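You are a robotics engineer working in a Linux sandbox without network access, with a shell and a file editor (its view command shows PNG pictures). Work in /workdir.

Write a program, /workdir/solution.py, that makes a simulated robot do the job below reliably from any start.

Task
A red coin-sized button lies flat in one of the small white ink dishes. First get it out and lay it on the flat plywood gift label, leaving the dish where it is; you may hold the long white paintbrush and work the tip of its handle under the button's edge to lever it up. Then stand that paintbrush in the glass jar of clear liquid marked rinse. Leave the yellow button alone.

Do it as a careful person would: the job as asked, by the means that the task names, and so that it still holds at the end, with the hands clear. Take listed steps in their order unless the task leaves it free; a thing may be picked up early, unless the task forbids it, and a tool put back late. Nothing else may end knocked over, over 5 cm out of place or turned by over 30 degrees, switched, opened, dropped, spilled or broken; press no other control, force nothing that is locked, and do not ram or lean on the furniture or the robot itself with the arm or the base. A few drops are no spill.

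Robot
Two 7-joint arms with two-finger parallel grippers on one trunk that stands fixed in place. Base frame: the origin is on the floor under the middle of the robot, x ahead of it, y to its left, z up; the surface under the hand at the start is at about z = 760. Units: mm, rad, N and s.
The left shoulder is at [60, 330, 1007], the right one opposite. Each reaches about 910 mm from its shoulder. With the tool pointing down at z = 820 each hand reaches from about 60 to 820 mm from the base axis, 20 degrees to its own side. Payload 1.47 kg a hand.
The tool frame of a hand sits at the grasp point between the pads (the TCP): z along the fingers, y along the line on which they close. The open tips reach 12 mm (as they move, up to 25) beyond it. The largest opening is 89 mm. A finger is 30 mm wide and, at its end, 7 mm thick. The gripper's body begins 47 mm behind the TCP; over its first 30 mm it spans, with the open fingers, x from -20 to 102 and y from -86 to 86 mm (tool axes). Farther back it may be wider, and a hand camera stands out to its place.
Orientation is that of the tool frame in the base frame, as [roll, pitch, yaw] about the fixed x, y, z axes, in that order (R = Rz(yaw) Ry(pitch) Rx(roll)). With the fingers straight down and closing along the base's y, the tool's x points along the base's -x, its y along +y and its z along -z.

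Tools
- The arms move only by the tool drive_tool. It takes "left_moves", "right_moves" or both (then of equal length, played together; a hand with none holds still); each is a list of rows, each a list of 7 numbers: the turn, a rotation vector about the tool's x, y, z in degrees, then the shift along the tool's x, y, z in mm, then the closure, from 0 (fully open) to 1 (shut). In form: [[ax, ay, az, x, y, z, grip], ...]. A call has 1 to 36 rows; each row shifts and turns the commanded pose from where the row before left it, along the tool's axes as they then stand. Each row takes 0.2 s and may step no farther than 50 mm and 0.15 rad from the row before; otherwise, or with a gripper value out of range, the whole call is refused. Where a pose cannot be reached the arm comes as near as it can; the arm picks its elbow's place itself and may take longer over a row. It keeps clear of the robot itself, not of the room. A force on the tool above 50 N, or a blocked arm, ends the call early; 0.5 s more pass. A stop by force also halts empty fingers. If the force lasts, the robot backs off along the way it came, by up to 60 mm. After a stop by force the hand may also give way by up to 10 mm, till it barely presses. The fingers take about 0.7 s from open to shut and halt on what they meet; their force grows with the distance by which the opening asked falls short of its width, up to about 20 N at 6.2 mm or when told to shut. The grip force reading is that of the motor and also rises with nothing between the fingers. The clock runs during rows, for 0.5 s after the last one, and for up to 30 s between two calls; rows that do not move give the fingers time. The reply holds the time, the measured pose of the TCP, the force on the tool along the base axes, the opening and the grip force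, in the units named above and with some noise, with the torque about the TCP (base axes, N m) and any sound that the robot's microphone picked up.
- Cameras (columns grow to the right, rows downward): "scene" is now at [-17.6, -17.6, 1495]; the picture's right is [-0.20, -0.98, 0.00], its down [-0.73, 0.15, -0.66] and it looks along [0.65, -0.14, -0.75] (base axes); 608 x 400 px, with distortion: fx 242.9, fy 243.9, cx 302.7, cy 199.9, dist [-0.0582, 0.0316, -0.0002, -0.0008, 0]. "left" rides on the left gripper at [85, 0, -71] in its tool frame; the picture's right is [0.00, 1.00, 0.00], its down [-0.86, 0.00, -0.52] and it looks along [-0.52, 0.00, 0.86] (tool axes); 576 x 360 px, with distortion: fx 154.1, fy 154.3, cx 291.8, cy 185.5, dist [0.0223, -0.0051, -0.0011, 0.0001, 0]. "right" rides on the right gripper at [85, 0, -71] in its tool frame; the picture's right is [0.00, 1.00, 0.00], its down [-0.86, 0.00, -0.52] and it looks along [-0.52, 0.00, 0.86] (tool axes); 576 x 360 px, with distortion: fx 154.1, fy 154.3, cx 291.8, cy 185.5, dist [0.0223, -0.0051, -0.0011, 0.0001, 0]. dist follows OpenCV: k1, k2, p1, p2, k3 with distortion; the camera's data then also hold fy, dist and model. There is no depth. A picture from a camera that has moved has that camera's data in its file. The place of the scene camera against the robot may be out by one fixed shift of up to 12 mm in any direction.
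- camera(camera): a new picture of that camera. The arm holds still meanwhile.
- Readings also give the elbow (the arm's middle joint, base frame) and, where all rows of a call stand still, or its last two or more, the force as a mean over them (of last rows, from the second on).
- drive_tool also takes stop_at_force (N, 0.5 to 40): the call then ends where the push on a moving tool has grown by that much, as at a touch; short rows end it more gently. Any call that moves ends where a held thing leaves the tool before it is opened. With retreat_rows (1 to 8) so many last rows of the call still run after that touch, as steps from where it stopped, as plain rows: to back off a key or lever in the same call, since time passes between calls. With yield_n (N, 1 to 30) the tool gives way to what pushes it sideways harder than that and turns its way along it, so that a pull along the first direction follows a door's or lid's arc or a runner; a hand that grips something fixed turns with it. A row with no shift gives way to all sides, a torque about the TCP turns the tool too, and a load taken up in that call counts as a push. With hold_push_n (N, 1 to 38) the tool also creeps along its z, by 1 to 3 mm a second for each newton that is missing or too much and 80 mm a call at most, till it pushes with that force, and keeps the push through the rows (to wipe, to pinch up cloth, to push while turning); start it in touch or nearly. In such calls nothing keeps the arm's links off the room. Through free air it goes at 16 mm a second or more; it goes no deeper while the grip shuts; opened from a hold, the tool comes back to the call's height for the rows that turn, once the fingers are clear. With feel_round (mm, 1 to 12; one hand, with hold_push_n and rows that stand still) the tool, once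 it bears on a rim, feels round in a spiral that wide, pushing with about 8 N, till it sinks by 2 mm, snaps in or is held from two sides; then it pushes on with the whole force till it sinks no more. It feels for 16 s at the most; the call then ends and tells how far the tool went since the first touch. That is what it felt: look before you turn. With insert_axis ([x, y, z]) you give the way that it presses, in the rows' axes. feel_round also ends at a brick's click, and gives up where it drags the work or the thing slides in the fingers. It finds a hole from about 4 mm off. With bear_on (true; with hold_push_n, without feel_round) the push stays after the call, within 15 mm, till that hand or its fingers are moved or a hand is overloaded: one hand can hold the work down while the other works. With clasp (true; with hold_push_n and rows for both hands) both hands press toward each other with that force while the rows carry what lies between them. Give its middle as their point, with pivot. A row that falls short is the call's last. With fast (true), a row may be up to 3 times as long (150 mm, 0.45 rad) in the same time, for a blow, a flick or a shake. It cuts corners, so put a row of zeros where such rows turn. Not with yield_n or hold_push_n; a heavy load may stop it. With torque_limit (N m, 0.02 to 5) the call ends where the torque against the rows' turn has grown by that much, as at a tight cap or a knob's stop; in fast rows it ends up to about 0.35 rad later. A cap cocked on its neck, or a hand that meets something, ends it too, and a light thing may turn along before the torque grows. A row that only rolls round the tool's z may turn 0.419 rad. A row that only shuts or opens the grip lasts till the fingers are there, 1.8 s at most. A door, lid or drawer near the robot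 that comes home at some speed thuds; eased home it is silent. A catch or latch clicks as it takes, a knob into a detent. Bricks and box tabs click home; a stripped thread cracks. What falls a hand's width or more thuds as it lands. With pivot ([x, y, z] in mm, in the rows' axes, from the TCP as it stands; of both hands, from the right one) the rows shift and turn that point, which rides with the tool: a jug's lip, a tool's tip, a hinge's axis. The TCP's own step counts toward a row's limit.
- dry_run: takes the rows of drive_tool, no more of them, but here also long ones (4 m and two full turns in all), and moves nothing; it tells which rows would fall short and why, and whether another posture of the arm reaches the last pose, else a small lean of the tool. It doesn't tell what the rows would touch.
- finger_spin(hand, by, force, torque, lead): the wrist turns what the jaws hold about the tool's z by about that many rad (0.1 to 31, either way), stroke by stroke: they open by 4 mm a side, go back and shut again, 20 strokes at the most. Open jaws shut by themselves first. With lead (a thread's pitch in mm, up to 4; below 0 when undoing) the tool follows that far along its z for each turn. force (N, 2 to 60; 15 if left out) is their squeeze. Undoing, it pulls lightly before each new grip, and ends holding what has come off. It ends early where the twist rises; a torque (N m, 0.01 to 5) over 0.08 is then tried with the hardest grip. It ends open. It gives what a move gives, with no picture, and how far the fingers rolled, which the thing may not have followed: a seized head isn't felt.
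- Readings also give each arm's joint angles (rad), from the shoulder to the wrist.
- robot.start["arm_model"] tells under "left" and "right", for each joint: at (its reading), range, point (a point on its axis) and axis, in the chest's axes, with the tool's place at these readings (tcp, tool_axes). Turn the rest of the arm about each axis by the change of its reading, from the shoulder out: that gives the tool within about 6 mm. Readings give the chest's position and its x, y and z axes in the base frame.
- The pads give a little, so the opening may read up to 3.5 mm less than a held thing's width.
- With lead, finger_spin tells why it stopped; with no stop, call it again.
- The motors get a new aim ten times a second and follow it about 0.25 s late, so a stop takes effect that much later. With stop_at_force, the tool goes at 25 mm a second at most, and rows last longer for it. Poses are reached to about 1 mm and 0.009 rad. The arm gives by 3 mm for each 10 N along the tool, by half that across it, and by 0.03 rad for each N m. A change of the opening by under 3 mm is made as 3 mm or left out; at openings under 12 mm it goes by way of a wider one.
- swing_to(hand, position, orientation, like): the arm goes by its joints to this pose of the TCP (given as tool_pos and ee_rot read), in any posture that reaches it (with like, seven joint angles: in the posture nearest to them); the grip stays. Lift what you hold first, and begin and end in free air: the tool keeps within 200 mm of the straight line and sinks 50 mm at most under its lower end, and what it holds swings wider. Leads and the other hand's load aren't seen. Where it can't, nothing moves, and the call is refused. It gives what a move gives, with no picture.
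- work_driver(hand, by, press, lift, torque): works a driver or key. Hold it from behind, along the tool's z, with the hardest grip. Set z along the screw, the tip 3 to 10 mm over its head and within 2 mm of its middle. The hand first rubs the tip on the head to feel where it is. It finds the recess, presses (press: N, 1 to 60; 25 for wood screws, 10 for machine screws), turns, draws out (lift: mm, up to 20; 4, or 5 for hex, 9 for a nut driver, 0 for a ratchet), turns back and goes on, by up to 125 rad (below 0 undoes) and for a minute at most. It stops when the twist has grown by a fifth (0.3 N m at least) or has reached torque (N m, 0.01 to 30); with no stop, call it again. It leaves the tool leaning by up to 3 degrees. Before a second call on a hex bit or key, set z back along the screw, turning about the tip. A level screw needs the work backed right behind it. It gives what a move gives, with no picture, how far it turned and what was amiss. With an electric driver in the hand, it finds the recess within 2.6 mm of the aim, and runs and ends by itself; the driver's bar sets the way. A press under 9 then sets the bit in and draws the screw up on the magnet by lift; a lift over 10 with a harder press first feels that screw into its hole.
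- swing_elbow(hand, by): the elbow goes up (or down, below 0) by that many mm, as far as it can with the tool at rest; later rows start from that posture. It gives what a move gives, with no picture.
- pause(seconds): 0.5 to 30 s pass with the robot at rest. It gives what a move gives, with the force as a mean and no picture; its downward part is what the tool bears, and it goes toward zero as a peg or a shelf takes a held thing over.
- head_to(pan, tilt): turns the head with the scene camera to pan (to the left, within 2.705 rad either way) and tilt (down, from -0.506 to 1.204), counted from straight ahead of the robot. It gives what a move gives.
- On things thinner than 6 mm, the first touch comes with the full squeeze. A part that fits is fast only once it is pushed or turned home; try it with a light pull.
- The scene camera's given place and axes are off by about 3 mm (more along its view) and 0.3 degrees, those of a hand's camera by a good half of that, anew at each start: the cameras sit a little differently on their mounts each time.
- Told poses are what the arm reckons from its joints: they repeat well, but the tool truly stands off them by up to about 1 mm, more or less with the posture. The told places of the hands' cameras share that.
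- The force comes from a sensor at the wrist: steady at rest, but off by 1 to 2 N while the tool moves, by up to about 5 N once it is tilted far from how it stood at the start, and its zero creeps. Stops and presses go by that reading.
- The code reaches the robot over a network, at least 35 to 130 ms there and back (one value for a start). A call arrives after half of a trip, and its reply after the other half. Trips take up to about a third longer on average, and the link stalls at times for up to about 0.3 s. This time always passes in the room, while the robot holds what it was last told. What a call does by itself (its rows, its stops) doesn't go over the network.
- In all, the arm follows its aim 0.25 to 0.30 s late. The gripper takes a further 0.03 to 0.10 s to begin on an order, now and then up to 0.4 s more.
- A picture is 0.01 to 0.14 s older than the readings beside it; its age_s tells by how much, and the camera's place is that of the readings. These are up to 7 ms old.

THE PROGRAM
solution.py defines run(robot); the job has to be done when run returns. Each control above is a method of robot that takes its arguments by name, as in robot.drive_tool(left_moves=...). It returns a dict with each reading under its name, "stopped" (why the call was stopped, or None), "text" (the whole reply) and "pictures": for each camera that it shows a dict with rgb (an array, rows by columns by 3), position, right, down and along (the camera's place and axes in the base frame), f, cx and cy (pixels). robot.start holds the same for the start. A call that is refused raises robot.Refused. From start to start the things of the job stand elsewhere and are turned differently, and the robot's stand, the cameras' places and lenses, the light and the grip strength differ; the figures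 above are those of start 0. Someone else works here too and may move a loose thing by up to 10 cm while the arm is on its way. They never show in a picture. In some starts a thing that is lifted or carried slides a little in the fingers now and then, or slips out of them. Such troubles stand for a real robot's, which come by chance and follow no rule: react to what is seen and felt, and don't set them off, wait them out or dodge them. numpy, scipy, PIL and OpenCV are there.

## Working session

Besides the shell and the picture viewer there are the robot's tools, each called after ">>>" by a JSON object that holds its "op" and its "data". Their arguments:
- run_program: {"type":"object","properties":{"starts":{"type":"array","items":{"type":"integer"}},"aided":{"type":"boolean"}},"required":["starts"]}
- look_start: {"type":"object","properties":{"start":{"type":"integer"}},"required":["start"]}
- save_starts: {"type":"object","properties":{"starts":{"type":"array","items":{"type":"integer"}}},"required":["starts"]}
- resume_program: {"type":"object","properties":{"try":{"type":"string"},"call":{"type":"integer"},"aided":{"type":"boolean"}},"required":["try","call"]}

Start 0 reads:
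time_s: 0.0
left_tool_pos: [444.0, 130.6, 1049.4]
left_ee_rot: [3.141, 0.0, -3.141]
left_ft_force: [0.0, 0.0, 0.0]
left_moment: [0.0, 0.0, 0.0]
left_gripper_width: 88.8
left_finger_force: 0.1
left_joint angles: [0.923, -0.175, -0.407, 1.976, -0.072, 1.326, -2.602]
left_elbow: [74.9, 344.9, 1303.9]
right_tool_pos: [404.7, -224.6, 1071.0]
right_ee_rot: [-3.14, 0.0, 3.14]
right_ft_force: [0.0, 0.0, 0.0]
right_moment: [0.0, 0.0, 0.0]
right_gripper_width: 88.8
right_finger_force: 0.0
right_joint angles: [1.351, -0.628, -0.768, 2.114, -0.422, 1.517, -2.428]
right_elbow: [65.0, -475.9, 1266.0]
chest position: [-0.1, 0.1, 1007.1]
chest axes: [[1.0, -0.0002, 0.0], [0.0002, 1.0, 0.0], [0.0, 0.0, 1.0]]
head pan, tilt: [-0.206, 0.848]
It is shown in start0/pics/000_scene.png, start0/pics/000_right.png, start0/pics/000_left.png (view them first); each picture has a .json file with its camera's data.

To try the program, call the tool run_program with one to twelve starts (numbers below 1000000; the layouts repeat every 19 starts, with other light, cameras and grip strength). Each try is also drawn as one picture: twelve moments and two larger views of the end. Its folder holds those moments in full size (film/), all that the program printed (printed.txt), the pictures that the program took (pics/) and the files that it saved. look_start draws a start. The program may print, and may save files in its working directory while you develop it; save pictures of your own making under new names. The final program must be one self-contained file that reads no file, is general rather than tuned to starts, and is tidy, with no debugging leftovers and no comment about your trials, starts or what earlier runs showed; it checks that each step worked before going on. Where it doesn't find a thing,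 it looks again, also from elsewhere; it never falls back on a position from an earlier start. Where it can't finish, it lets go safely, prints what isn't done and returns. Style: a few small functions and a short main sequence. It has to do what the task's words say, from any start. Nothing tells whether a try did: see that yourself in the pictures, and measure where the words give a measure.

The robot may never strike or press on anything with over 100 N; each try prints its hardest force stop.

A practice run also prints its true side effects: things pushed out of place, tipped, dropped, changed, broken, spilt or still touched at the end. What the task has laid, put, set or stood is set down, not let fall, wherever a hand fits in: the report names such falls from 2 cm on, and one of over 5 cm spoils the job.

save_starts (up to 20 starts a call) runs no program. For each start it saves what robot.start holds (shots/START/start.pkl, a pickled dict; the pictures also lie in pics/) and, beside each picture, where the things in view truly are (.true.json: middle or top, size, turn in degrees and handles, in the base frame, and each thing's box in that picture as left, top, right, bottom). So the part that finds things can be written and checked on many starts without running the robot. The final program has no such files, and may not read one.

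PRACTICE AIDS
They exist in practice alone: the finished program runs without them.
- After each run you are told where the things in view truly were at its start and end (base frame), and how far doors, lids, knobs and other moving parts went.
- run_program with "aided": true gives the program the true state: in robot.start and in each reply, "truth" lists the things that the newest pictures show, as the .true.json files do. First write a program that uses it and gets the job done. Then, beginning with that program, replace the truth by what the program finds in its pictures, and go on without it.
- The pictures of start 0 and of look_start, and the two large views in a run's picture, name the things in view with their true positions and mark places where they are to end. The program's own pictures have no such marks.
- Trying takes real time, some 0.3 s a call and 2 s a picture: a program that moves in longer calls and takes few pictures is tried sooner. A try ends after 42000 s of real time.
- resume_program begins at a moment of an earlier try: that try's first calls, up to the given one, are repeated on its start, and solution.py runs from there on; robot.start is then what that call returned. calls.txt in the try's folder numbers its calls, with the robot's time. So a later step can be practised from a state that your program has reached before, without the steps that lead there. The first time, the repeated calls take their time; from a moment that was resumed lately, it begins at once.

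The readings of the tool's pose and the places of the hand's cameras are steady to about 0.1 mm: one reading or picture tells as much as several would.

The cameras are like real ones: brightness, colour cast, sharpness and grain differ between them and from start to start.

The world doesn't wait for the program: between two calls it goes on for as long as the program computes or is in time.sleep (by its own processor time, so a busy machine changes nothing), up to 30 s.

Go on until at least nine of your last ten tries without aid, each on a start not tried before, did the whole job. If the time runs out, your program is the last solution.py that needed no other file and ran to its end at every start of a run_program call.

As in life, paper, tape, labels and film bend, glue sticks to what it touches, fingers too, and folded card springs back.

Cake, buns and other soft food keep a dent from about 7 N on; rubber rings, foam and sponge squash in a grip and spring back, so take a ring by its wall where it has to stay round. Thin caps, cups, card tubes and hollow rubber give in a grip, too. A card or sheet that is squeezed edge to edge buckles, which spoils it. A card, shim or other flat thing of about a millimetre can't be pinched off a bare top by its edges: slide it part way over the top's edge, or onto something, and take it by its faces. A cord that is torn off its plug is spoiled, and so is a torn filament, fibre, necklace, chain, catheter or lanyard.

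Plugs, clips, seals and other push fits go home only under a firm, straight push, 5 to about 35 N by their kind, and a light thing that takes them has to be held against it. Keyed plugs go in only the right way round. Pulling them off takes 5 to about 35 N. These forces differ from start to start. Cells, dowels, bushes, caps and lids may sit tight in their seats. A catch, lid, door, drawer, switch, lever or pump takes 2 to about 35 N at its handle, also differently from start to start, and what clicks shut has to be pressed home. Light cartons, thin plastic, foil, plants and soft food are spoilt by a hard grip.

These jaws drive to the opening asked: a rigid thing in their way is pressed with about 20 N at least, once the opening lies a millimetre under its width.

```bash
cd /workdir; ls -laR . | head -50; cat start0/pics/*.json; nproc; python3 -c "import cv2, scipy, numpy; print(cv2.__version__, scipy.__version__, numpy.__version__)"; pip list 2>/dev/null
```

```text
.:
total 16
drwxr-xr-x  4 agent agent 4096 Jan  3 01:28 .
drwxr-xr-x 22 root  root  4096 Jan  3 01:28 ..
drwxr-xr-x  2 agent agent 4096 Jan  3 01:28 pics
drwxr-xr-x  3 agent agent 4096 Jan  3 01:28 start0

./pics:
total 8
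drwxr-xr-x 2 agent agent 4096 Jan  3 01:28 .
drwxr-xr-x 4 agent agent 4096 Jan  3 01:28 ..

./start0:
total 12
drwxr-xr-x 3 agent agent 4096 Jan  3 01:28 .
drwxr-xr-x 4 agent agent 4096 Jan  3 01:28 ..
drwxr-xr-x 2 agent agent 4096 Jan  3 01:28 pics

./start0/pics:
total 908
drwxr-xr-x 2 agent agent   4096 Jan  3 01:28 .
drwxr-xr-x 3 agent agent   4096 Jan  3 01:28 ..
-rw-r--r-- 1 agent agent    271 Jan  1  1970 000_left.json
-rw-r--r-- 1 agent agent 283638 Jan  1  1970 000_left.png
-rw-r--r-- 1 agent agent    274 Jan  1  1970 000_right.json
-rw-r--r-- 1 agent agent 254834 Jan  1  1970 000_right.png
-rw-r--r-- 1 agent agent    276 Jan  1  1970 000_scene.json
-rw-r--r-- 1 agent agent 362628 Jan  1  1970 000_scene.png
{"position": [359.2, 130.5, 1120.2], "right": [-0.0007, 1.0, 0.0016], "down": [0.856, -0.0002, 0.5168], "along": [0.5168, 0.0017, -0.856], "f": 154.1, "cx": 291.8, "cy": 185.5, "fy": 154.3, "dist": [0.0223, -0.0051, -0.0011, 0.0001, 0], "model": "radial", "age_s": 0.019}{"position": [318.7, -225.0, 1141.0], "right": [0.0012, 1.0, -0.0001], "down": [0.8561, -0.001, 0.5168], "along": [0.5168, -0.0007, -0.8561], "f": 154.1, "cx": 291.8, "cy": 185.5, "fy": 154.3, "dist": [0.0223, -0.0051, -0.0011, 0.0001, 0], "model": "radial", "age_s": 0.039}{"position": [-17.6, -17.6, 1495.0], "right": [-0.2042, -0.9789, 0.0], "down": [-0.734, 0.1531, -0.6616], "along": [0.6477, -0.1351, -0.7498], "f": 242.9, "cx": 302.7, "cy": 199.9, "fy": 243.9, "dist": [-0.0582, 0.0316, -0.0002, -0.0008, 0], "model": "radial", "age_s": 0.015}2
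4.12.0 1.16.1 2.3.5
```

View /workdir/start0/pics/000_scene.png

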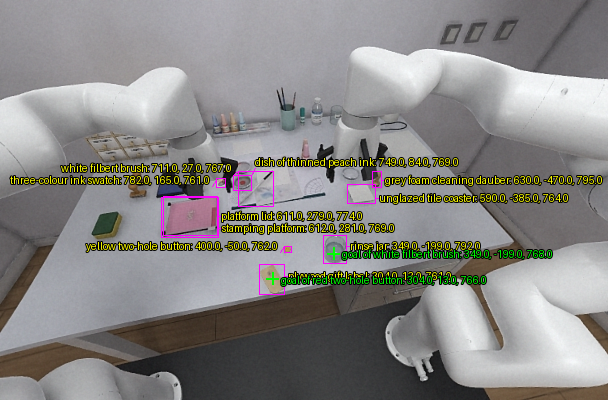

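View /workdir/start0/pics/000_right.png

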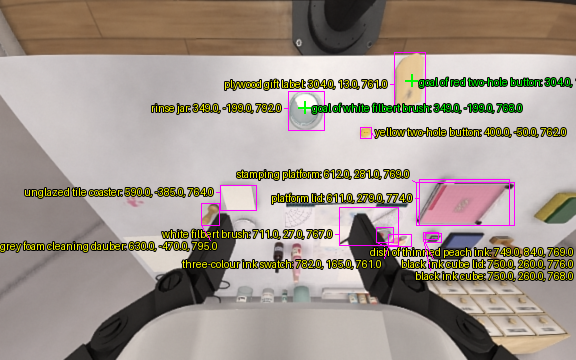

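View /workdir/start0/pics/000_left.png

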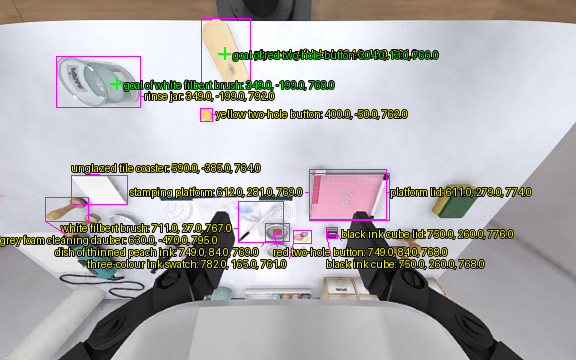

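>>> {"op": "save_starts", "data": {"starts": [0,1,2,3,4,5,6,7,8,9,10,11,12,13,14,15,16,17,18]}}

```text
shots/0: start.pkl, pics/000_scene.true.json, pics/000_right.true.json, pics/000_left.true.json
shots/1: start.pkl, pics/000_scene.true.json, pics/000_right.true.json, pics/000_left.true.json
shots/2: start.pkl, pics/000_scene.true.json, pics/000_right.true.json, pics/000_left.true.json
shots/3: start.pkl, pics/000_scene.true.json, pics/000_right.true.json, pics/000_left.true.json
shots/4: start.pkl, pics/000_scene.true.json, pics/000_right.true.json, pics/000_left.true.json
shots/5: start.pkl, pics/000_scene.true.json, pics/000_right.true.json, pics/000_left.true.json
shots/6: start.pkl, pics/000_scene.true.json, pics/000_right.true.json, pics/000_left.true.json
shots/7: start.pkl, pics/000_scene.true.json, pics/000_right.true.json, pics/000_left.true.json
shots/8: start.pkl, pics/000_scene.true.json, pics/000_right.true.json, pics/000_left.true.json
shots/9: start.pkl, pics/000_scene.true.json, pics/000_right.true.json, pics/000_left.true.json
shots/10: start.pkl, pics/000_scene.true.json, pics/000_right.true.json, pics/000_left.true.json
shots/11: start.pkl, pics/000_scene.true.json, pics/000_right.true.json, pics/000_left.true.json
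shots/12: start.pkl, pics/000_scene.true.json, pics/000_right.true.json, pics/000_left.true.json
shots/13: start.pkl, pics/000_scene.true.json, pics/000_right.true.json, pics/000_left.true.json
shots/14: start.pkl, pics/000_scene.true.json, pics/000_right.true.json, pics/000_left.true.json
shots/15: start.pkl, pics/000_scene.true.json, pics/000_right.true.json, pics/000_left.true.json
shots/16: start.pkl, pics/000_scene.true.json, pics/000_right.true.json, pics/000_left.true.json
shots/17: start.pkl, pics/000_scene.true.json, pics/000_right.true.json, pics/000_left.true.json
shots/18: start.pkl, pics/000_scene.true.json, pics/000_right.true.json, pics/000_left.true.json
```

```bash
cd /workdir; ls -R shots/0; cat shots/0/pics/000_left.true.json; echo; python3 -c "
import pickle
s=pickle.load(open('shots/0/start.pkl','rb'))
for k,v in s.items():
    if k=='pictures':
        for c,p in v.items(): print(c,{a:(b if a!='rgb' else b.shape) for a,b in p.items()})
    else: print(k,':',v)
"
```

```text
shots/0:
pics
start.pkl

shots/0/pics:
000_left.json
000_left.png
000_left.true.json
000_right.json
000_right.png
000_right.true.json
000_scene.json
000_scene.png
000_scene.true.json
{"time_s": 0.0, "things": [{"name": "red two-hole button", "centre": [749.0, 84.0, 768.0], "size": [24.0, 23.0, 4.0], "yaw": -90.0, "tilt": 0, "foot_top_z": [766.0, 770.0], "box": [273, 229, 281, 234]}, {"name": "plywood gift label", "centre": [304.0, 13.0, 761.0], "size": [90.0, 50.0, 3.0], "yaw": 20.0, "tilt": 0, "foot_top_z": [760.0, 763.0], "box": [201, 18, 250, 89]}, {"name": "white filbert brush", "centre": [711.0, 27.0, 767.0], "size": [10.0, 10.0, 228.0], "yaw": 47.0, "tilt": 89, "foot_top_z": [760.0, 775.0], "box": [238, 201, 283, 242]}, {"name": "rinse jar", "centre": [349.0, -199.0, 792.0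], "size": [66.0, 66.0, 65.0], "yaw": -13.0, "tilt": 0, "foot_top_z": [760.0, 825.0], "box": [56, 56, 140, 107]}, {"name": "yellow two-hole button", "centre": [400.0, -50.0, 762.0], "size": [24.0, 23.0, 4.0], "yaw": -90.0, "tilt": 0, "foot_top_z": [760.0, 764.0], "box": [200, 108, 212, 121]}, {"name": "platform lid", "centre": [611.0, 279.0, 774.0], "handles": [[529.0, 203.0, 774.0]], "moves": "turns", "axis": [-1.0, 0.0, 0.0], "pivot": [612.0, 371.0, 774.0], "now": -0.2, "shut_open": [0.0, 172.0], "box": [309, 169, 386, 219]}, {"name": "stamping platform", "centre": [612.0, 281.0, 769.0], "size": [190.0, 150.0, 19.0], "yaw": -90.0, "tilt": 0, "foot_top_z": [760.0, 779.0], "box": [309, 173, 389, 220]}, {"name": "unglazed tile coaster", "centre": [590.0, -385.0, 764.0], "size": [90.0, 90.0, 8.0], "yaw": -90.0, "tilt": 0, "foot_top_z": [760.0, 768.0], "box": [71, 175, 127, 204]}, {"name": "dish of thinned peach ink", "centre": [749.0, 84.0, 769.0], "size": [78.0, 78.0, 14.0], "yaw": -90.0, "tilt": 0, "foot_top_z": [762.0, 776.0], "box": [265, 223, 289, 241]}, {"name": "black ink cube lid", "centre": [750.0, 260.0, 776.0], "size": [33.0, 33.0, 9.0], "yaw": -90.0, "tilt": 0, "foot_top_z": [771.0, 780.0], "box": [326, 229, 337, 238]}, {"name": "black ink cube", "centre": [750.0, 260.0, 768.0], "size": [33.0, 33.0, 16.0], "yaw": -90.0, "tilt": 0, "foot_top_z": [760.0, 776.0], "box": [326, 227, 337, 234]}, {"name": "grey foam cleaning dauber", "centre": [630.0, -470.0, 795.0], "size": [32.0, 32.0, 70.0], "yaw": -90.0, "tilt": 0, "foot_top_z": [760.0, 830.0], "box": [45, 197, 88, 221]}, {"name": "three-colour ink swatch", "centre": [782.0, 165.0, 761.0], "corners": [[813.0, 133.0, 762.0], [813.0, 196.0, 760.0], [750.0, 196.0, 760.0], [750.0, 133.0, 762.0]], "top_z": 762.0, "own_corners":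 [[750.0, 196.0, 760.0], [750.0, 133.0, 762.0], [813.0, 133.0, 762.0], [813.0, 196.0, 760.0]], "lies_open": 1.0, "box": [293, 230, 311, 243]}]}
stopped : None
text : time_s: 0.0
left_tool_pos: [444.0, 130.6, 1049.4]
left_ee_rot: [3.141, 0.0, -3.141]
left_ft_force: [0.0, 0.0, 0.0]
left_moment: [0.0, 0.0, 0.0]
left_gripper_width: 88.8
left_finger_force: 0.1
left_joint angles: [0.923, -0.175, -0.407, 1.976, -0.072, 1.326, -2.602]
left_elbow: [74.9, 344.9, 1303.9]
right_tool_pos: [404.7, -224.6, 1071.0]
right_ee_rot: [-3.14, 0.0, 3.14]
right_ft_force: [0.0, 0.0, 0.0]
right_moment: [0.0, 0.0, 0.0]
right_gripper_width: 88.8
right_finger_force: 0.0
right_joint angles: [1.351, -0.628, -0.768, 2.114, -0.422, 1.517, -2.428]
right_elbow: [65.0, -475.9, 1266.0]
chest position: [-0.1, 0.1, 1007.1]
chest axes: [[1.0, -0.0002, 0.0], [0.0002, 1.0, 0.0], [0.0, 0.0, 1.0]]
head pan, tilt: [-0.206, 0.848]
time_s : 0.0
left_tool_pos : [444.0, 130.6, 1049.4]
left_ee_rot : [3.141, 0.0, -3.141]
left_ft_force : [0.0, 0.0, 0.0]
left_moment : [0.0, 0.0, 0.0]
left_gripper_width : 88.8
left_finger_force : 0.1
left_joint angles : [0.923, -0.175, -0.407, 1.976, -0.072, 1.326, -2.602]
left_elbow : [74.9, 344.9, 1303.9]
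right_tool_pos : [404.7, -224.6, 1071.0]
right_ee_rot : [-3.14, 0.0, 3.14]
right_ft_force : [0.0, 0.0, 0.0]
right_moment : [0.0, 0.0, 0.0]
right_gripper_width : 88.8
right_finger_force : 0.0
right_joint angles : [1.351, -0.628, -0.768, 2.114, -0.422, 1.517, -2.428]
right_elbow : [65.0, -475.9, 1266.0]
chest position : [-0.1, 0.1, 1007.1]
chest axes : [[1.0, -0.0002, 0.0], [0.0002, 1.0, 0.0], [0.0, 0.0, 1.0]]
head pan, tilt : [-0.206, 0.848]
scene {'position': array([ -17.6,  -17.6, 1495. ]), 'right': array([-0.2042, -0.9789,  0.    ]), 'down': array([-0.734 ,  0.1531, -0.6616]), 'along': array([ 0.6477, -0.1351, -0.7498]), 'f': 242.9, 'cx': 302.7, 'cy': 199.9, 'fy': 243.9, 'dist': array([-0.0582,  0.0316, -0.0002, -0.0008,  0.    ]), 'model': 'radial', 'age_s': 0.015, 'rgb': (400, 608, 3)}
right {'position': array([ 318.7, -225. , 1141. ]), 'right': array([ 1.2e-03,  1.0e+00, -1.0e-04]), 'down': array([ 0.8561, -0.001 ,  0.5168]), 'along': array([ 5.168e-01, -7.000e-04, -8.561e-01]), 'f': 154.1, 'cx': 291.8, 'cy': 185.5, 'fy': 154.3, 'dist': array([ 0.0223, -0.0051, -0.0011,  0.0001,  0.    ]), 'model': 'radial', 'age_s': 0.039, 'rgb': (360, 576, 3)}
left {'position': array([ 359.2,  130.5, 1120.2]), 'right': array([-7.0e-04,  1.0e+00,  1.6e-03]), 'down': array([ 8.560e-01, -2.000e-04,  5.168e-01]), 'along': array([ 0.5168,  0.0017, -0.856 ]), 'f': 154.1, 'cx': 291.8, 'cy': 185.5, 'fy': 154.3, 'dist': array([ 0.0223, -0.0051, -0.0011,  0.0001,  0.    ]), 'model': 'radial', 'age_s': 0.019, 'rgb': (360, 576, 3)}
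arm_model : {'left': {'at': [0.92258, -0.17436, -0.40666, 1.97606, -0.07086, 1.32628, -2.60298], 'range': [[-3.05433, 3.05433], [-2.02458, 2.05949], [-3.05433, 3.05433], [-0.05236, 3.15905], [-3.05433, 3.05433], [-1.65806, 3.10669], [-3.05433, 3.05433]], 'point': [[60.0, 330.0, 0.0], [60.0, 330.0, 0.0], [29.3, 370.5, 288.6], [74.5, 345.2, 296.9], [378.7, 169.9, 289.1], [378.7, 169.9, 289.1], [443.9, 130.9, 192.1]], 'axis': [[0.0, 0.0, -1.0], [0.7972, 0.6037, 0.0], [0.1048, -0.1383, -0.9848], [0.4969, 0.8651, -0.0686], [-0.833, 0.4977, 0.2419], [0.5129, 0.8584, 0.0], [-0.0001, 0.0001, 1.0]], 'slides': [False, False, False, False, False, False, False], 'tcp': [444.0, 130.9, 42.3], 'tool_axes': [[-1.0, 0.0, -0.0001], [0.0, 1.0, -0.0001], [0.0001, -0.0001, -1.0]]}, 'right': {'at': [1.35054, -0.62832, -0.76777, 2.11307, -0.42237, 1.51634, -2.42758], 'range': [[-3.05433, 3.05433], [-2.02458, 2.05949], [-3.05433, 3.05433], [-0.05236, 3.15905], [-3.05433, 3.05433], [-1.65806, 3.10669], [-3.05433, 3.05433]], 'point': [[60.0, -330.0, 0.0], [60.0, -330.0, 0.0], [22.4, -498.0, 237.1], [64.6, -476.2, 259.3], [347.2, -274.1, 310.9], [347.2, -274.1, 310.9], [404.7, -224.6, 213.8]], 'axis': [[0.0, 0.0, 1.0], [-0.9758, 0.2185, 0.0], [-0.1284, -0.5735, 0.8091], [-0.5792, 0.7056, 0.4082], [0.7558, 0.6525, -0.0554], [-0.6536, 0.7569, -0.0012], [0.0001, -0.0016, -1.0]], 'slides': [False, False, False, False, False, False, False], 'tcp': [404.7, -224.8, 64.0], 'tool_axes': [[-1.0, 0.0018, -0.0001], [0.0018, 1.0, -0.0016], [0.0001, -0.0016, -1.0]]}}
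```

```bash
cd /workdir; python3 -c "
import json,glob
for s in range(19):
    d={}
    for f in glob.glob(f'shots/{s}/pics/*.true.json'):
        t=json.load(open(f))
        t=t if isinstance(t,list) else t.get('things',t)
        for o in t: d[o['name']]=o
    print('== ',s)
    for n,o in sorted(d.items()):
        print('  ',n,{k:v for k,v in o.items() if k not in('name','box')})
" | head -120
```

```text
==  0
   black ink cube {'centre': [750.0, 260.0, 768.0], 'size': [33.0, 33.0, 16.0], 'yaw': -90.0, 'tilt': 0, 'foot_top_z': [760.0, 776.0]}
   black ink cube lid {'centre': [750.0, 260.0, 776.0], 'size': [33.0, 33.0, 9.0], 'yaw': -90.0, 'tilt': 0, 'foot_top_z': [771.0, 780.0]}
   dish of thinned peach ink {'centre': [749.0, 84.0, 769.0], 'size': [78.0, 78.0, 14.0], 'yaw': -90.0, 'tilt': 0, 'foot_top_z': [762.0, 776.0]}
   grey foam cleaning dauber {'centre': [630.0, -470.0, 795.0], 'size': [32.0, 32.0, 70.0], 'yaw': -90.0, 'tilt': 0, 'foot_top_z': [760.0, 830.0]}
   platform lid {'centre': [611.0, 279.0, 774.0], 'handles': [[529.0, 203.0, 774.0]], 'moves': 'turns', 'axis': [-1.0, 0.0, 0.0], 'pivot': [612.0, 371.0, 774.0], 'now': -0.2, 'shut_open': [0.0, 172.0]}
   plywood gift label {'centre': [304.0, 13.0, 761.0], 'size': [90.0, 50.0, 3.0], 'yaw': 20.0, 'tilt': 0, 'foot_top_z': [760.0, 763.0]}
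   red two-hole button {'centre': [749.0, 84.0, 768.0], 'size': [24.0, 23.0, 4.0], 'yaw': -90.0, 'tilt': 0, 'foot_top_z': [766.0, 770.0]}
   rinse jar {'centre': [349.0, -199.0, 792.0], 'size': [66.0, 66.0, 65.0], 'yaw': -13.0, 'tilt': 0, 'foot_top_z': [760.0, 825.0]}
   stamping platform {'centre': [612.0, 281.0, 769.0], 'size': [190.0, 150.0, 19.0], 'yaw': -90.0, 'tilt': 0, 'foot_top_z': [760.0, 779.0]}
   three-colour ink swatch {'centre': [782.0, 165.0, 761.0], 'corners': [[813.0, 133.0, 762.0], [813.0, 196.0, 760.0], [750.0, 196.0, 760.0], [750.0, 133.0, 762.0]], 'top_z': 762.0, 'own_corners': [[750.0, 196.0, 760.0], [750.0, 133.0, 762.0], [813.0, 133.0, 762.0], [813.0, 196.0, 760.0]], 'lies_open': 1.0}
   unglazed tile coaster {'centre': [590.0, -385.0, 764.0], 'size': [90.0, 90.0, 8.0], 'yaw': -90.0, 'tilt': 0, 'foot_top_z': [760.0, 768.0]}
   white filbert brush {'centre': [711.0, 27.0, 767.0], 'size': [10.0, 10.0, 228.0], 'yaw': 47.0, 'tilt': 89, 'foot_top_z': [760.0, 775.0]}
   yellow two-hole button {'centre': [400.0, -50.0, 762.0], 'size': [24.0, 23.0, 4.0], 'yaw': -90.0, 'tilt': 0, 'foot_top_z': [760.0, 764.0]}
==  1
   platform lid {'centre': [611.0, 229.0, 774.0], 'handles': [[529.0, 153.0, 774.0]], 'moves': 'turns', 'axis': [-1.0, 0.0, 0.0], 'pivot': [612.0, 321.0, 774.0], 'now': -0.2, 'shut_open': [0.0, 172.0]}
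   plywood gift label {'centre': [314.0, -16.0, 761.0], 'size': [90.0, 50.0, 3.0], 'yaw': 45.0, 'tilt': 0, 'foot_top_z': [760.0, 763.0]}
   red two-hole button {'centre': [749.0, 34.0, 768.0], 'size': [24.0, 23.0, 4.0], 'yaw': -90.0, 'tilt': 0, 'foot_top_z': [766.0, 770.0]}
   rinse jar {'centre': [489.0, -179.0, 792.0], 'size': [66.0, 66.0, 65.0], 'yaw': -84.0, 'tilt': 0, 'foot_top_z': [760.0, 825.0]}
   unglazed tile coaster {'centre': [590.0, -435.0, 764.0], 'size': [90.0, 90.0, 8.0], 'yaw': -90.0, 'tilt': 0, 'foot_top_z': [760.0, 768.0]}
   white filbert brush {'centre': [711.0, -23.0, 767.0], 'size': [10.0, 10.0, 228.0], 'yaw': 47.0, 'tilt': 89, 'foot_top_z': [760.0, 775.0]}
   yellow two-hole button {'centre': [400.0, -100.0, 762.0], 'size': [24.0, 23.0, 4.0], 'yaw': -90.0, 'tilt': 0, 'foot_top_z': [760.0, 764.0]}
==  2
   black ink cube {'centre': [700.0, 210.0, 768.0], 'size': [33.0, 33.0, 16.0], 'yaw': -90.0, 'tilt': 0, 'foot_top_z': [760.0, 776.0]}
   black ink cube lid {'centre': [700.0, 210.0, 776.0], 'size': [33.0, 33.0, 9.0], 'yaw': -90.0, 'tilt': 0, 'foot_top_z': [771.0, 780.0]}
   craft mat {'centre': [711.0, -105.0, 761.0], 'size': [401.0, 305.0, 2.0], 'yaw': -90.0, 'tilt': 0, 'foot_top_z': [760.0, 762.0]}
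   dish of thinned peach ink {'centre': [699.0, 34.0, 769.0], 'size': [78.0, 78.0, 14.0], 'yaw': -90.0, 'tilt': 0, 'foot_top_z': [762.0, 776.0]}
   platform lid {'centre': [561.0, 229.0, 774.0], 'handles': [[479.0, 153.0, 774.0]], 'moves': 'turns', 'axis': [-1.0, 0.0, 0.0], 'pivot': [562.0, 321.0, 774.0], 'now': -0.2, 'shut_open': [0.0, 172.0]}
   plywood gift label {'centre': [311.0, 58.0, 761.0], 'size': [90.0, 50.0, 3.0], 'yaw': -14.0, 'tilt': 0, 'foot_top_z': [760.0, 763.0]}
   red two-hole button {'centre': [699.0, 34.0, 768.0], 'size': [24.0, 23.0, 4.0], 'yaw': -90.0, 'tilt': 0, 'foot_top_z': [766.0, 770.0]}
   rinse jar {'centre': [501.0, -38.0, 792.0], 'size': [66.0, 66.0, 65.0], 'yaw': 70.0, 'tilt': 0, 'foot_top_z': [760.0, 825.0]}
   rose ink cap {'centre': [766.0, -257.0, 843.0], 'size': [26.0, 26.0, 51.0], 'yaw': -90.0, 'tilt': 0, 'foot_top_z': [818.0, 869.0]}
   spray pump {'centre': [760.0, -323.0, 858.0], 'handles': [[760.0, -323.0, 864.0]], 'moves': 'slides', 'axis': [0.0, 0.0, -1.0], 'now': -0.0, 'shut_open': [0.0, 6.0]}
   stained paper towel {'centre': [708.0, -102.0, 762.0], 'corners': [[854.0, -191.0, 762.0], [847.0, -2.0, 762.0], [562.0, -14.0, 762.0], [570.0, -203.0, 762.0]], 'top_z': 762.0, 'own_corners': [[562.0, -14.0, 762.0], [570.0, -203.0, 762.0], [854.0, -191.0, 762.0], [847.0, -2.0, 762.0]], 'lies_open': 1.0}
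   stamping platform {'centre': [562.0, 231.0, 769.0], 'size': [190.0, 150.0, 19.0], 'yaw': -90.0, 'tilt': 0, 'foot_top_z': [760.0, 779.0]}
   unglazed tile coaster {'centre': [540.0, -435.0, 764.0], 'size': [90.0, 90.0, 8.0], 'yaw': -90.0, 'tilt': 0, 'foot_top_z': [760.0, 768.0]}
   white card {'centre': [712.0, -99.0, 763.0], 'corners': [[766.0, -169.0, 763.0], [767.0, -30.0, 763.0], [659.0, -29.0, 762.0], [658.0, -169.0, 763.0]], 'top_z': 763.0, 'own_corners': [[659.0, -29.0, 762.0], [658.0, -169.0, 763.0], [766.0, -169.0, 763.0], [767.0, -30.0, 763.0]], 'lies_open': 1.0}
   white filbert brush {'centre': [661.0, -23.0, 767.0], 'size': [10.0, 10.0, 228.0], 'yaw': 47.0, 'tilt': 89, 'foot_top_z': [760.0, 775.0]}
   yellow two-hole button {'centre': [350.0, -100.0, 762.0], 'size': [24.0, 23.0, 4.0], 'yaw': -90.0, 'tilt': 0, 'foot_top_z': [760.0, 764.0]}
==  3
   platform lid {'centre': [611.0, 279.0, 774.0], 'handles': [[529.0, 203.0, 774.0]], 'moves': 'turns', 'axis': [-1.0, 0.0, 0.0], 'pivot': [612.0, 371.0, 774.0], 'now': -0.2, 'shut_open': [0.0, 172.0]}
   plywood gift label {'centre': [343.0, 89.0, 761.0], 'size': [90.0, 50.0, 3.0], 'yaw': 37.0, 'tilt': 0, 'foot_top_z': [760.0, 763.0]}
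   red two-hole button {'centre': [749.0, 84.0, 768.0], 'size': [24.0, 23.0, 4.0], 'yaw': -90.0, 'tilt': 0, 'foot_top_z': [766.0, 770.0]}
   rinse jar {'centre': [472.0, -100.0, 792.0], 'size': [66.0, 66.0, 65.0], 'yaw': 122.0, 'tilt': 0, 'foot_top_z': [760.0, 825.0]}
   stamping platform {'centre': [612.0, 281.0, 769.0], 'size': [190.0, 150.0, 19.0], 'yaw': -90.0, 'tilt': 0, 'foot_top_z': [760.0, 779.0]}
   white filbert brush {'centre': [711.0, 27.0, 767.0], 'size': [10.0, 10.0, 228.0], 'yaw': 47.0, 'tilt': 89, 'foot_top_z': [760.0, 775.0]}
   yellow two-hole button {'centre': [400.0, -50.0, 762.0], 'size': [24.0, 23.0, 4.0], 'yaw': -90.0, 'tilt': 0, 'foot_top_z': [760.0, 764.0]}
==  4
   black ink cube {'centre': [700.0, 260.0, 768.0], 'size': [33.0, 33.0, 16.0], 'yaw': -90.0, 'tilt': 0, 'foot_top_z': [760.0, 776.0]}
   black ink cube lid {'centre': [700.0, 260.0, 776.0], 'size': [33.0, 33.0, 9.0], 'yaw': -90.0, 'tilt': 0, 'foot_top_z': [771.0, 780.0]}
   dish of thinned peach ink {'centre': [699.0, 84.0, 769.0], 'size': [78.0, 78.0, 14.0], 'yaw': -90.0, 'tilt': 0, 'foot_top_z': [762.0, 776.0]}
   platform lid {'centre': [561.0, 279.0, 774.0], 'handles': [[479.0, 203.0, 774.0]], 'moves': 'turns', 'axis': [-1.0, 0.0, 0.0], 'pivot': [562.0, 371.0, 774.0], 'now': -0.2, 'shut_open': [0.0, 172.0]}
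   plywood gift label {'centre': [297.0, 102.0, 761.0], 'size': [90.0, 50.0, 3.0], 'yaw': 107.0, 'tilt': 0, 'foot_top_z': [760.0, 763.0]}
   red two-hole button {'centre': [699.0, 84.0, 768.0], 'size': [24.0, 23.0, 4.0], 'yaw': -90.0, 'tilt': 0, 'foot_top_z': [766.0, 770.0]}
   rinse jar {'centre': [277.0, -80.0, 792.0], 'size': [66.0, 66.0, 65.0], 'yaw': -55.0, 'tilt': 0, 'foot_top_z': [760.0, 825.0]}
   stamping platform {'centre': [562.0, 281.0, 769.0], 'size': [190.0, 150.0, 19.0], 'yaw': -90.0, 'tilt': 0, 'foot_top_z': [760.0, 779.0]}
   three-colour ink swatch {'centre': [732.0, 165.0, 761.0], 'corners': [[763.0, 133.0, 762.0], [763.0, 196.0, 760.0], [700.0, 196.0, 760.0], [700.0, 133.0, 762.0]], 'top_z': 762.0, 'own_corners': [[700.0, 196.0, 760.0], [700.0, 133.0, 762.0], [763.0, 133.0, 762.0], [763.0, 196.0, 760.0]], 'lies_open': 1.0}
   unglazed tile coaster {'centre': [540.0, -385.0, 764.0], 'size': [90.0, 90.0, 8.0], 'yaw': -90.0, 'tilt': 0, 'foot_top_z': [760.0, 768.0]}
   white filbert brush {'centre': [661.0, 27.0, 767.0], 'size': [10.0, 10.0, 228.0], 'yaw': 47.0, 'tilt': 89, 'foot_top_z': [760.0, 775.0]}
   yellow two-hole button {'centre': [350.0, -50.0, 762.0], 'size': [24.0, 23.0, 4.0], 'yaw': -90.0, 'tilt': 0, 'foot_top_z': [760.0, 764.0]}
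==  5
   craft mat {'centre': [711.0, -5.0, 761.0], 'size': [401.0, 305.0, 2.0], 'yaw': -90.0, 'tilt': 0, 'foot_top_z': [760.0, 762.0]}
   platform lid {'centre': [561.0, 329.0, 774.0], 'handles': [[479.0, 253.0, 774.0]], 'moves': 'turns', 'axis': [-1.0, 0.0, 0.0], 'pivot': [562.0, 421.0, 774.0], 'now': -0.2, 'shut_open': [0.0, 172.0]}
   plywood gift label {'centre': [360.0, 258.0, 761.0], 'size': [90.0, 50.0, 3.0], 'yaw': -134.0, 'tilt': 0, 'foot_top_z': [760.0, 763.0]}
   red two-hole button {'centre': [699.0, 134.0, 768.0], 'size': [24.0, 23.0, 4.0], 'yaw': -90.0, 'tilt': 0, 'foot_top_z': [766.0, 770.0]}
   rinse jar {'centre': [473.0, 55.0, 792.0], 'size': [66.0, 66.0, 65.0], 'yaw': -51.0, 'tilt': 0, 'foot_top_z': [760.0, 825.0]}
   rose ink cap {'centre': [766.0, -157.0, 843.0], 'size': [26.0, 26.0, 51.0], 'yaw': -90.0, 'tilt': 0, 'foot_top_z': [818.0, 869.0]}
   stained paper towel {'centre': [708.0, -2.0, 762.0], 'corners': [[855.0, -91.0, 762.0], [847.0, 98.0, 762.0], [562.0, 86.0, 762.0], [570.0, -103.0, 762.0]], 'top_z': 762.0, 'own_corners': [[562.0, 86.0, 762.0], [570.0, -103.0, 762.0], [855.0, -91.0, 762.0], [847.0, 98.0, 762.0]], 'lies_open': 1.0}
   stamping platform {'centre': [562.0, 331.0, 769.0], 'size': [190.0, 150.0, 19.0], 'yaw': -90.0, 'tilt': 0, 'foot_top_z': [760.0, 779.0]}
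   unglazed tile coaster {'centre': [540.0, -335.0, 764.0], 'size': [90.0, 90.0, 8.0], 'yaw': -90.0, 'tilt': 0, 'foot_top_z': [760.0, 768.0]}
   white card {'centre': [712.0, 1.0, 763.0], 'corners': [[766.0, -69.0, 763.0], [767.0, 70.0, 763.0], [659.0, 71.0, 762.0], [658.0, -69.0, 763.0]], 'top_z': 763.0, 'own_corners': [[659.0, 71.0, 762.0], [658.0, -69.0, 763.0], [766.0, -69.0, 763.0], [767.0, 70.0, 763.0]], 'lies_open': 1.0}
   white filbert brush {'centre': [661.0, 77.0, 767.0], 'size': [10.0, 10.0, 228.0], 'yaw': 47.0, 'tilt': 89, 'foot_top_z': [760.0, 775.0]}
   yellow two-hole button {'centre': [350.0, 0.0, 762.0], 'size': [24.0, 23.0, 4.0], 'yaw': -90.0, 'tilt': 0, 'foot_top_z': [760.0, 764.0]}
==  6
   platform lid {'centre': [561.0, 329.0, 774.0], 'handles': [[479.0, 253.0, 774.0]], 'moves': 'turns', 'axis': [-1.0, 0.0, 0.0], 'pivot': [562.0, 421.0, 774.0], 'now': -0.2, 'shut_open': [0.0, 172.0]}
   plywood gift label {'centre': [382.0, 304.0, 761.0], 'size': [90.0, 50.0, 3.0], 'yaw': -49.0, 'tilt': 0, 'foot_top_z': [760.0, 763.0]}
   red two-hole button {'centre': [699.0, 134.0, 768.0], 'size': [24.0, 23.0, 4.0], 'yaw': -90.0, 'tilt': 0, 'foot_top_z': [766.0, 770.0]}
   rinse jar {'centre': [504.0, 50.0, 792.0], 'size': [66.0, 66.0, 65.0], 'yaw': -75.0, 'tilt': 0, 'foot_top_z': [760.0, 825.0]}
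   stamping platform {'centre': [562.0, 331.0, 769.0], 'size': [190.0, 150.0, 19.0], 'yaw': -90.0, 'tilt': 0, 'foot_top_z': [760.0, 779.0]}
   white filbert brush {'centre': [661.0, 77.0, 767.0], 'size': [10.0, 10.0, 228.0], 'yaw': 47.0, 'tilt': 89, 'foot_top_z': [760.0, 775.0]}
   yellow two-hole button {'centre': [350.0, 0.0, 762.0], 'size': [24.0, 23.0, 4.0], 'yaw': -90.0, 'tilt': 0, 'foot_top_z': [760.0, 764.0]}
==  7
   platform lid {'centre': [561.0, 329.0, 774.0], 'handles': [[479.0, 253.0, 774.0]], 'moves': 'turns', 'axis': [-1.0, 0.0, 0.0], 'pivot': [562.0, 421.0, 774.0], 'now': -0.2, 'shut_open': [0.0, 172.0]}
   plywood gift label {'centre': [334.0, 182.0, 761.0], 'size': [90.0, 50.0, 3.0], 'yaw': -88.0, 'tilt': 0, 'foot_top_z': [760.0, 763.0]}
   red two-hole button {'centre': [699.0, 134.0, 768.0], 'size': [24.0, 23.0, 4.0], 'yaw': -90.0, 'tilt': 0, 'foot_top_z': [766.0, 770.0]}
   rinse jar {'centre': [387.0, -162.0, 792.0], 'size': [66.0, 66.0, 65.0], 'yaw': -13.0, 'tilt': 0, 'foot_top_z': [760.0, 825.0]}
   stamping platform {'centre': [562.0, 331.0, 769.0], 'size': [190.0, 150.0, 19.0], 'yaw': -90.0, 'tilt': 0, 'foot_top_z': [760.0, 779.0]}
   white filbert brush {'centre': [661.0, 77.0, 767.0], 'size': [10.0, 10.0, 228.0], 'yaw': 47.0, 'tilt': 89, 'foot_top_z': [760.0, 775.0]}
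   yellow two-hole button {'centre': [350.0, 0.0, 762.0], 'size': [24.0, 23.0, 4.0], 'yaw': -90.0, 'tilt': 0, 'foot_top_z': [760.0, 764.0]}
==  8
   platform lid {'centre': [611.0, 279.0, 774.0], 'handles': [[529.0, 203.0, 774.0]], 'moves': 'turns', 'axis': [-1.0, 0.0, 0.0], 'pivot': [612.0, 371.0, 774.0], 'now': -0.2, 'shut_open': [0.0, 172.0]}
   plywood gift label {'centre': [557.0, -5.0, 761.0], 'size': [90.0, 50.0, 3.0], 'yaw': 99.0, 'tilt': 0, 'foot_top_z': [760.0, 763.0]}
   red two-hole button {'centre': [749.0, 84.0, 768.0], 'size': [24.0, 23.0, 4.0], 'yaw': -90.0, 'tilt': 0, 'foot_top_z': [766.0, 770.0]}
   rinse jar {'centre': [477.0, -344.0, 792.0], 'size': [66.0, 66.0, 65.0], 'yaw': 139.0, 'tilt': 0, 'foot_top_z': [760.0, 825.0]}
   stamping platform {'centre': [612.0, 281.0, 769.0], 'size': [190.0, 150.0, 19.0], 'yaw': -90.0, 'tilt': 0, 'foot_top_z': [760.0, 779.0]}
   white filbert brush {'centre': [711.0, 28.0, 767.0], 'size': [10.0, 10.0, 228.0], 'yaw': 47.0, 'tilt': 89, 'foot_top_z': [760.0, 775.0]}
   yellow two-hole button {'centre': [400.0, -50.0, 762.0], 'size': [24.0, 23.0, 4.0], 'yaw': -90.0, 'tilt': 0, 'foot_top_z': [760.0, 764.0]}
==  9
   clean mixing dish {'centre': [710.0, -335.0, 767.0], 'size': [78.0, 78.0, 14.0], 'yaw': -90.0, 'tilt': 0, 'foot_top_z': [760.0, 774.0]}
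   grey foam cleaning dauber {'centre': [630.0, -420.0, 795.0], 'size': [32.0, 32.0, 70.0], 'yaw': -90.0, 'tilt': 0, 'foot_top_z': [760.0, 830.0]}
   plywood gift label {'centre': [325.0, 23.0, 761.0], 'size': [90.0, 50.0, 3.0], 'yaw': -59.0, 'tilt': 0, 'foot_top_z': [760.0, 763.0]}
   red two-hole button {'centre': [749.0, 134.0, 768.0], 'size': [24.0, 23.0, 4.0], 'yaw': -90.0, 'tilt': 0, 'foot_top_z': [766.0, 770.0]}
   rinse jar {'centre': [460.0, -177.0, 792.0], 'size': [66.0, 66.0, 65.0], 'yaw': -124.0, 'tilt': 0, 'foot_top_z': [760.0, 825.0]}
   rose ink cap {'centre': [816.0, -157.0, 843.0], 'size': [26.0, 26.0, 51.0], 'yaw': -90.0, 'tilt': 0, 'foot_top_z': [818.0, 869.0]}
   sponge {'centre': [620.0, 630.0, 776.0], 'corners': [[665.0, 600.0, 789.0], [665.0, 660.0, 763.0], [575.0, 660.0, 763.0], [575.0, 600.0, 763.0]], 'top_z': 792.0}
   spray pump {'centre': [810.0, -223.0, 858.0], 'handles': [[810.0, -223.0, 864.0]], 'moves': 'slides', 'axis': [0.0, 0.0, -1.0], 'now': -0.0, 'shut_open': [0.0, 6.0]}
   unglazed tile coaster {'centre': [590.0, -335.0, 764.0], 'size': [90.0, 90.0, 8.0], 'yaw': -90.0, 'tilt': 0, 'foot_top_z': [760.0, 768.0]}
   white filbert brush {'centre': [711.0, 77.0, 767.0], 'size': [10.0, 10.0, 228.0], 'yaw': 47.0, 'tilt': 89, 'foot_top_z': [760.0, 775.0]}
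   yellow two-hole button {'centre': [400.0, 0.0, 762.0], 'size': [24.0, 23.0, 4.0], 'yaw': -90.0, 'tilt': 0, 'foot_top_z': [760.0, 764.0]}
==  10
   platform lid {'centre': [611.0, 229.0, 774.0], 'handles': [[529.0, 153.0, 774.0]], 'moves': 'turns', 'axis': [-1.0, 0.0, 0.0], 'pivot': [612.0, 321.0, 774.0], 'now': -0.2, 'shut_open': [0.0, 172.0]}
   plywood gift label {'centre': [484.0, 73.0, 761.0], 'size': [90.0, 50.0, 3.0], 'yaw': 51.0, 'tilt': 0, 'foot_top_z': [760.0, 763.0]}
   red two-hole button {'centre': [749.0, 34.0, 768.0], 'size': [24.0, 23.0, 4.0], 'yaw': -90.0, 'tilt': 0, 'foot_top_z': [766.0, 770.0]}
   rinse jar {'centre': [346.0, -110.0, 792.0], 'size': [66.0, 66.0, 65.0], 'yaw': -17.0, 'tilt': 0, 'foot_top_z': [760.0, 825.0]}
   white filbert brush {'centre': [711.0, -22.0, 767.0], 'size': [10.0, 10.0, 228.0], 'yaw': 47.0, 'tilt': 89, 'foot_top_z': [760.0, 775.0]}
   yellow two-hole button {'centre': [400.0, -100.0, 762.0], 'size': [24.0, 23.0, 4.0], 'yaw': -90.0, 'tilt': 0, 'foot_top_z': [760.0, 764.0]}
==  11
   platform lid {'centre': [611.0, 329.0, 774.0], 'handles': [[529.0, 253.0, 774.0]], 'moves': 'turns', 'axis': [-1.0, 0.0, 0.0], 'pivot': [612.0, 421.0, 774.0], 'now': -0.2, 'shut_open': [0.0, 172.0]}
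   plywood gift label {'centre': [498.0, 74.0, 761.0], 'size': [90.0, 50.0, 3.0], 'yaw': 158.0, 'tilt': 0, 'foot_top_z': [760.0, 763.0]}
   red two-hole button {'centre': [749.0, 134.0, 768.0], 'size': [24.0, 23.0, 4.0], 'yaw': -90.0, 'tilt': 0, 'foot_top_z': [766.0, 770.0]}
```

```bash
cd /workdir; python3 -c "
import json,glob
for s in range(19):
    d={}
    for f in glob.glob(f'shots/{s}/pics/*.true.json'):
        for o in json.load(open(f))['things']: d[o['name']]=o
    print(s,[(d[n]['centre'],d[n]['yaw']) if n in d else None for n in ['red two-hole button','white filbert brush','plywood gift label','rinse jar']])
"
python3 -c "
from PIL import Image
a=Image.open('shots/0/pics/000_scene.png').crop((80,80,440,310)).resize((1440,920),Image.LANCZOS); a.save('v.png')"
```

```text
0 [([749.0, 84.0, 768.0], -90.0), ([711.0, 27.0, 767.0], 47.0), ([304.0, 13.0, 761.0], 20.0), ([349.0, -199.0, 792.0], -13.0)]
1 [([749.0, 34.0, 768.0], -90.0), ([711.0, -23.0, 767.0], 47.0), ([314.0, -16.0, 761.0], 45.0), ([489.0, -179.0, 792.0], -84.0)]
2 [([699.0, 34.0, 768.0], -90.0), ([661.0, -23.0, 767.0], 47.0), ([311.0, 58.0, 761.0], -14.0), ([501.0, -38.0, 792.0], 70.0)]
3 [([749.0, 84.0, 768.0], -90.0), ([711.0, 27.0, 767.0], 47.0), ([343.0, 89.0, 761.0], 37.0), ([472.0, -100.0, 792.0], 122.0)]
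4 [([699.0, 84.0, 768.0], -90.0), ([661.0, 27.0, 767.0], 47.0), ([297.0, 102.0, 761.0], 107.0), ([277.0, -80.0, 792.0], -55.0)]
5 [([699.0, 134.0, 768.0], -90.0), ([661.0, 77.0, 767.0], 47.0), ([360.0, 258.0, 761.0], -134.0), ([473.0, 55.0, 792.0], -51.0)]
6 [([699.0, 134.0, 768.0], -90.0), ([661.0, 77.0, 767.0], 47.0), ([382.0, 304.0, 761.0], -49.0), ([504.0, 50.0, 792.0], -75.0)]
7 [([699.0, 134.0, 768.0], -90.0), ([661.0, 77.0, 767.0], 47.0), ([334.0, 182.0, 761.0], -88.0), ([387.0, -162.0, 792.0], -13.0)]
8 [([749.0, 84.0, 768.0], -90.0), ([711.0, 28.0, 767.0], 47.0), ([557.0, -5.0, 761.0], 99.0), ([477.0, -344.0, 792.0], 139.0)]
9 [([749.0, 134.0, 768.0], -90.0), ([711.0, 77.0, 767.0], 47.0), ([325.0, 23.0, 761.0], -59.0), ([460.0, -177.0, 792.0], -124.0)]
10 [([749.0, 34.0, 768.0], -90.0), ([711.0, -22.0, 767.0], 47.0), ([484.0, 73.0, 761.0], 51.0), ([346.0, -110.0, 792.0], -17.0)]
11 [([749.0, 134.0, 768.0], -90.0), ([711.0, 77.0, 767.0], 47.0), ([498.0, 74.0, 761.0], 158.0), ([320.0, 58.0, 792.0], -28.0)]
12 [([749.0, 84.0, 768.0], -90.0), ([711.0, 27.0, 767.0], 47.0), ([427.0, 221.0, 761.0], 9.0), ([514.0, -270.0, 792.0], 172.0)]
13 [([699.0, 84.0, 768.0], -90.0), ([661.0, 27.0, 767.0], 47.0), ([449.0, -19.0, 761.0], 32.0), ([392.0, 111.0, 792.0], 170.0)]
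14 [([749.0, 134.0, 768.0], -90.0), ([711.0, 77.0, 767.0], 47.0), ([337.0, 142.0, 761.0], -61.0), ([536.0, 39.0, 792.0], 87.0)]
15 [([749.0, 34.0, 768.0], -90.0), ([711.0, -23.0, 767.0], 47.0), ([416.0, -188.0, 761.0], -55.0), ([408.0, -318.0, 792.0], 177.0)]
16 [([749.0, 34.0, 768.0], -90.0), ([711.0, -22.0, 767.0], 47.0), ([515.0, 79.0, 761.0], 8.0), ([486.0, -339.0, 792.0], -145.0)]
17 [([749.0, 84.0, 768.0], -90.0), ([711.0, 28.0, 767.0], 47.0), ([432.0, 37.0, 761.0], 176.0), ([485.0, -89.0, 792.0], 168.0)]
18 [([699.0, 34.0, 768.0], -90.0), ([661.0, -22.0, 767.0], 47.0), ([418.0, 233.0, 761.0], 72.0), ([475.0, -236.0, 792.0], 40.0)]
```

View /workdir/v.png

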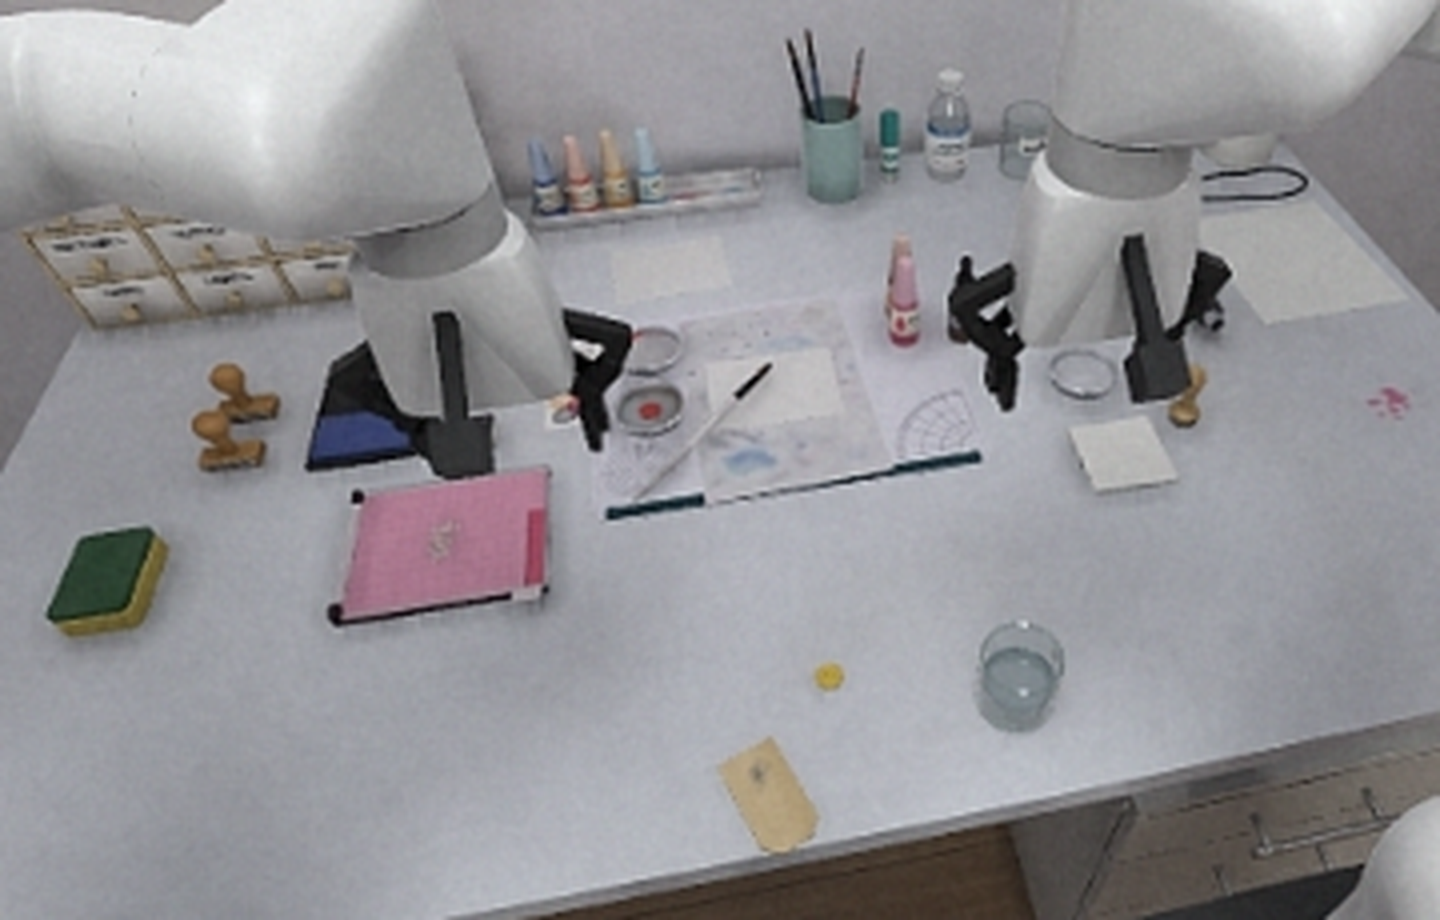

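```bash
cd /workdir; python3 -c "
from PIL import Image
W=Image.new('RGB',(608*3,400*3))
for i,s in enumerate([1,2,4,5,6,8,11,13,15]):
    W.paste(Image.open(f'shots/{s}/pics/000_scene.png'),((i%3)*608,(i//3)*400))
W.save('v.png')"
```

```text
(no output)
```

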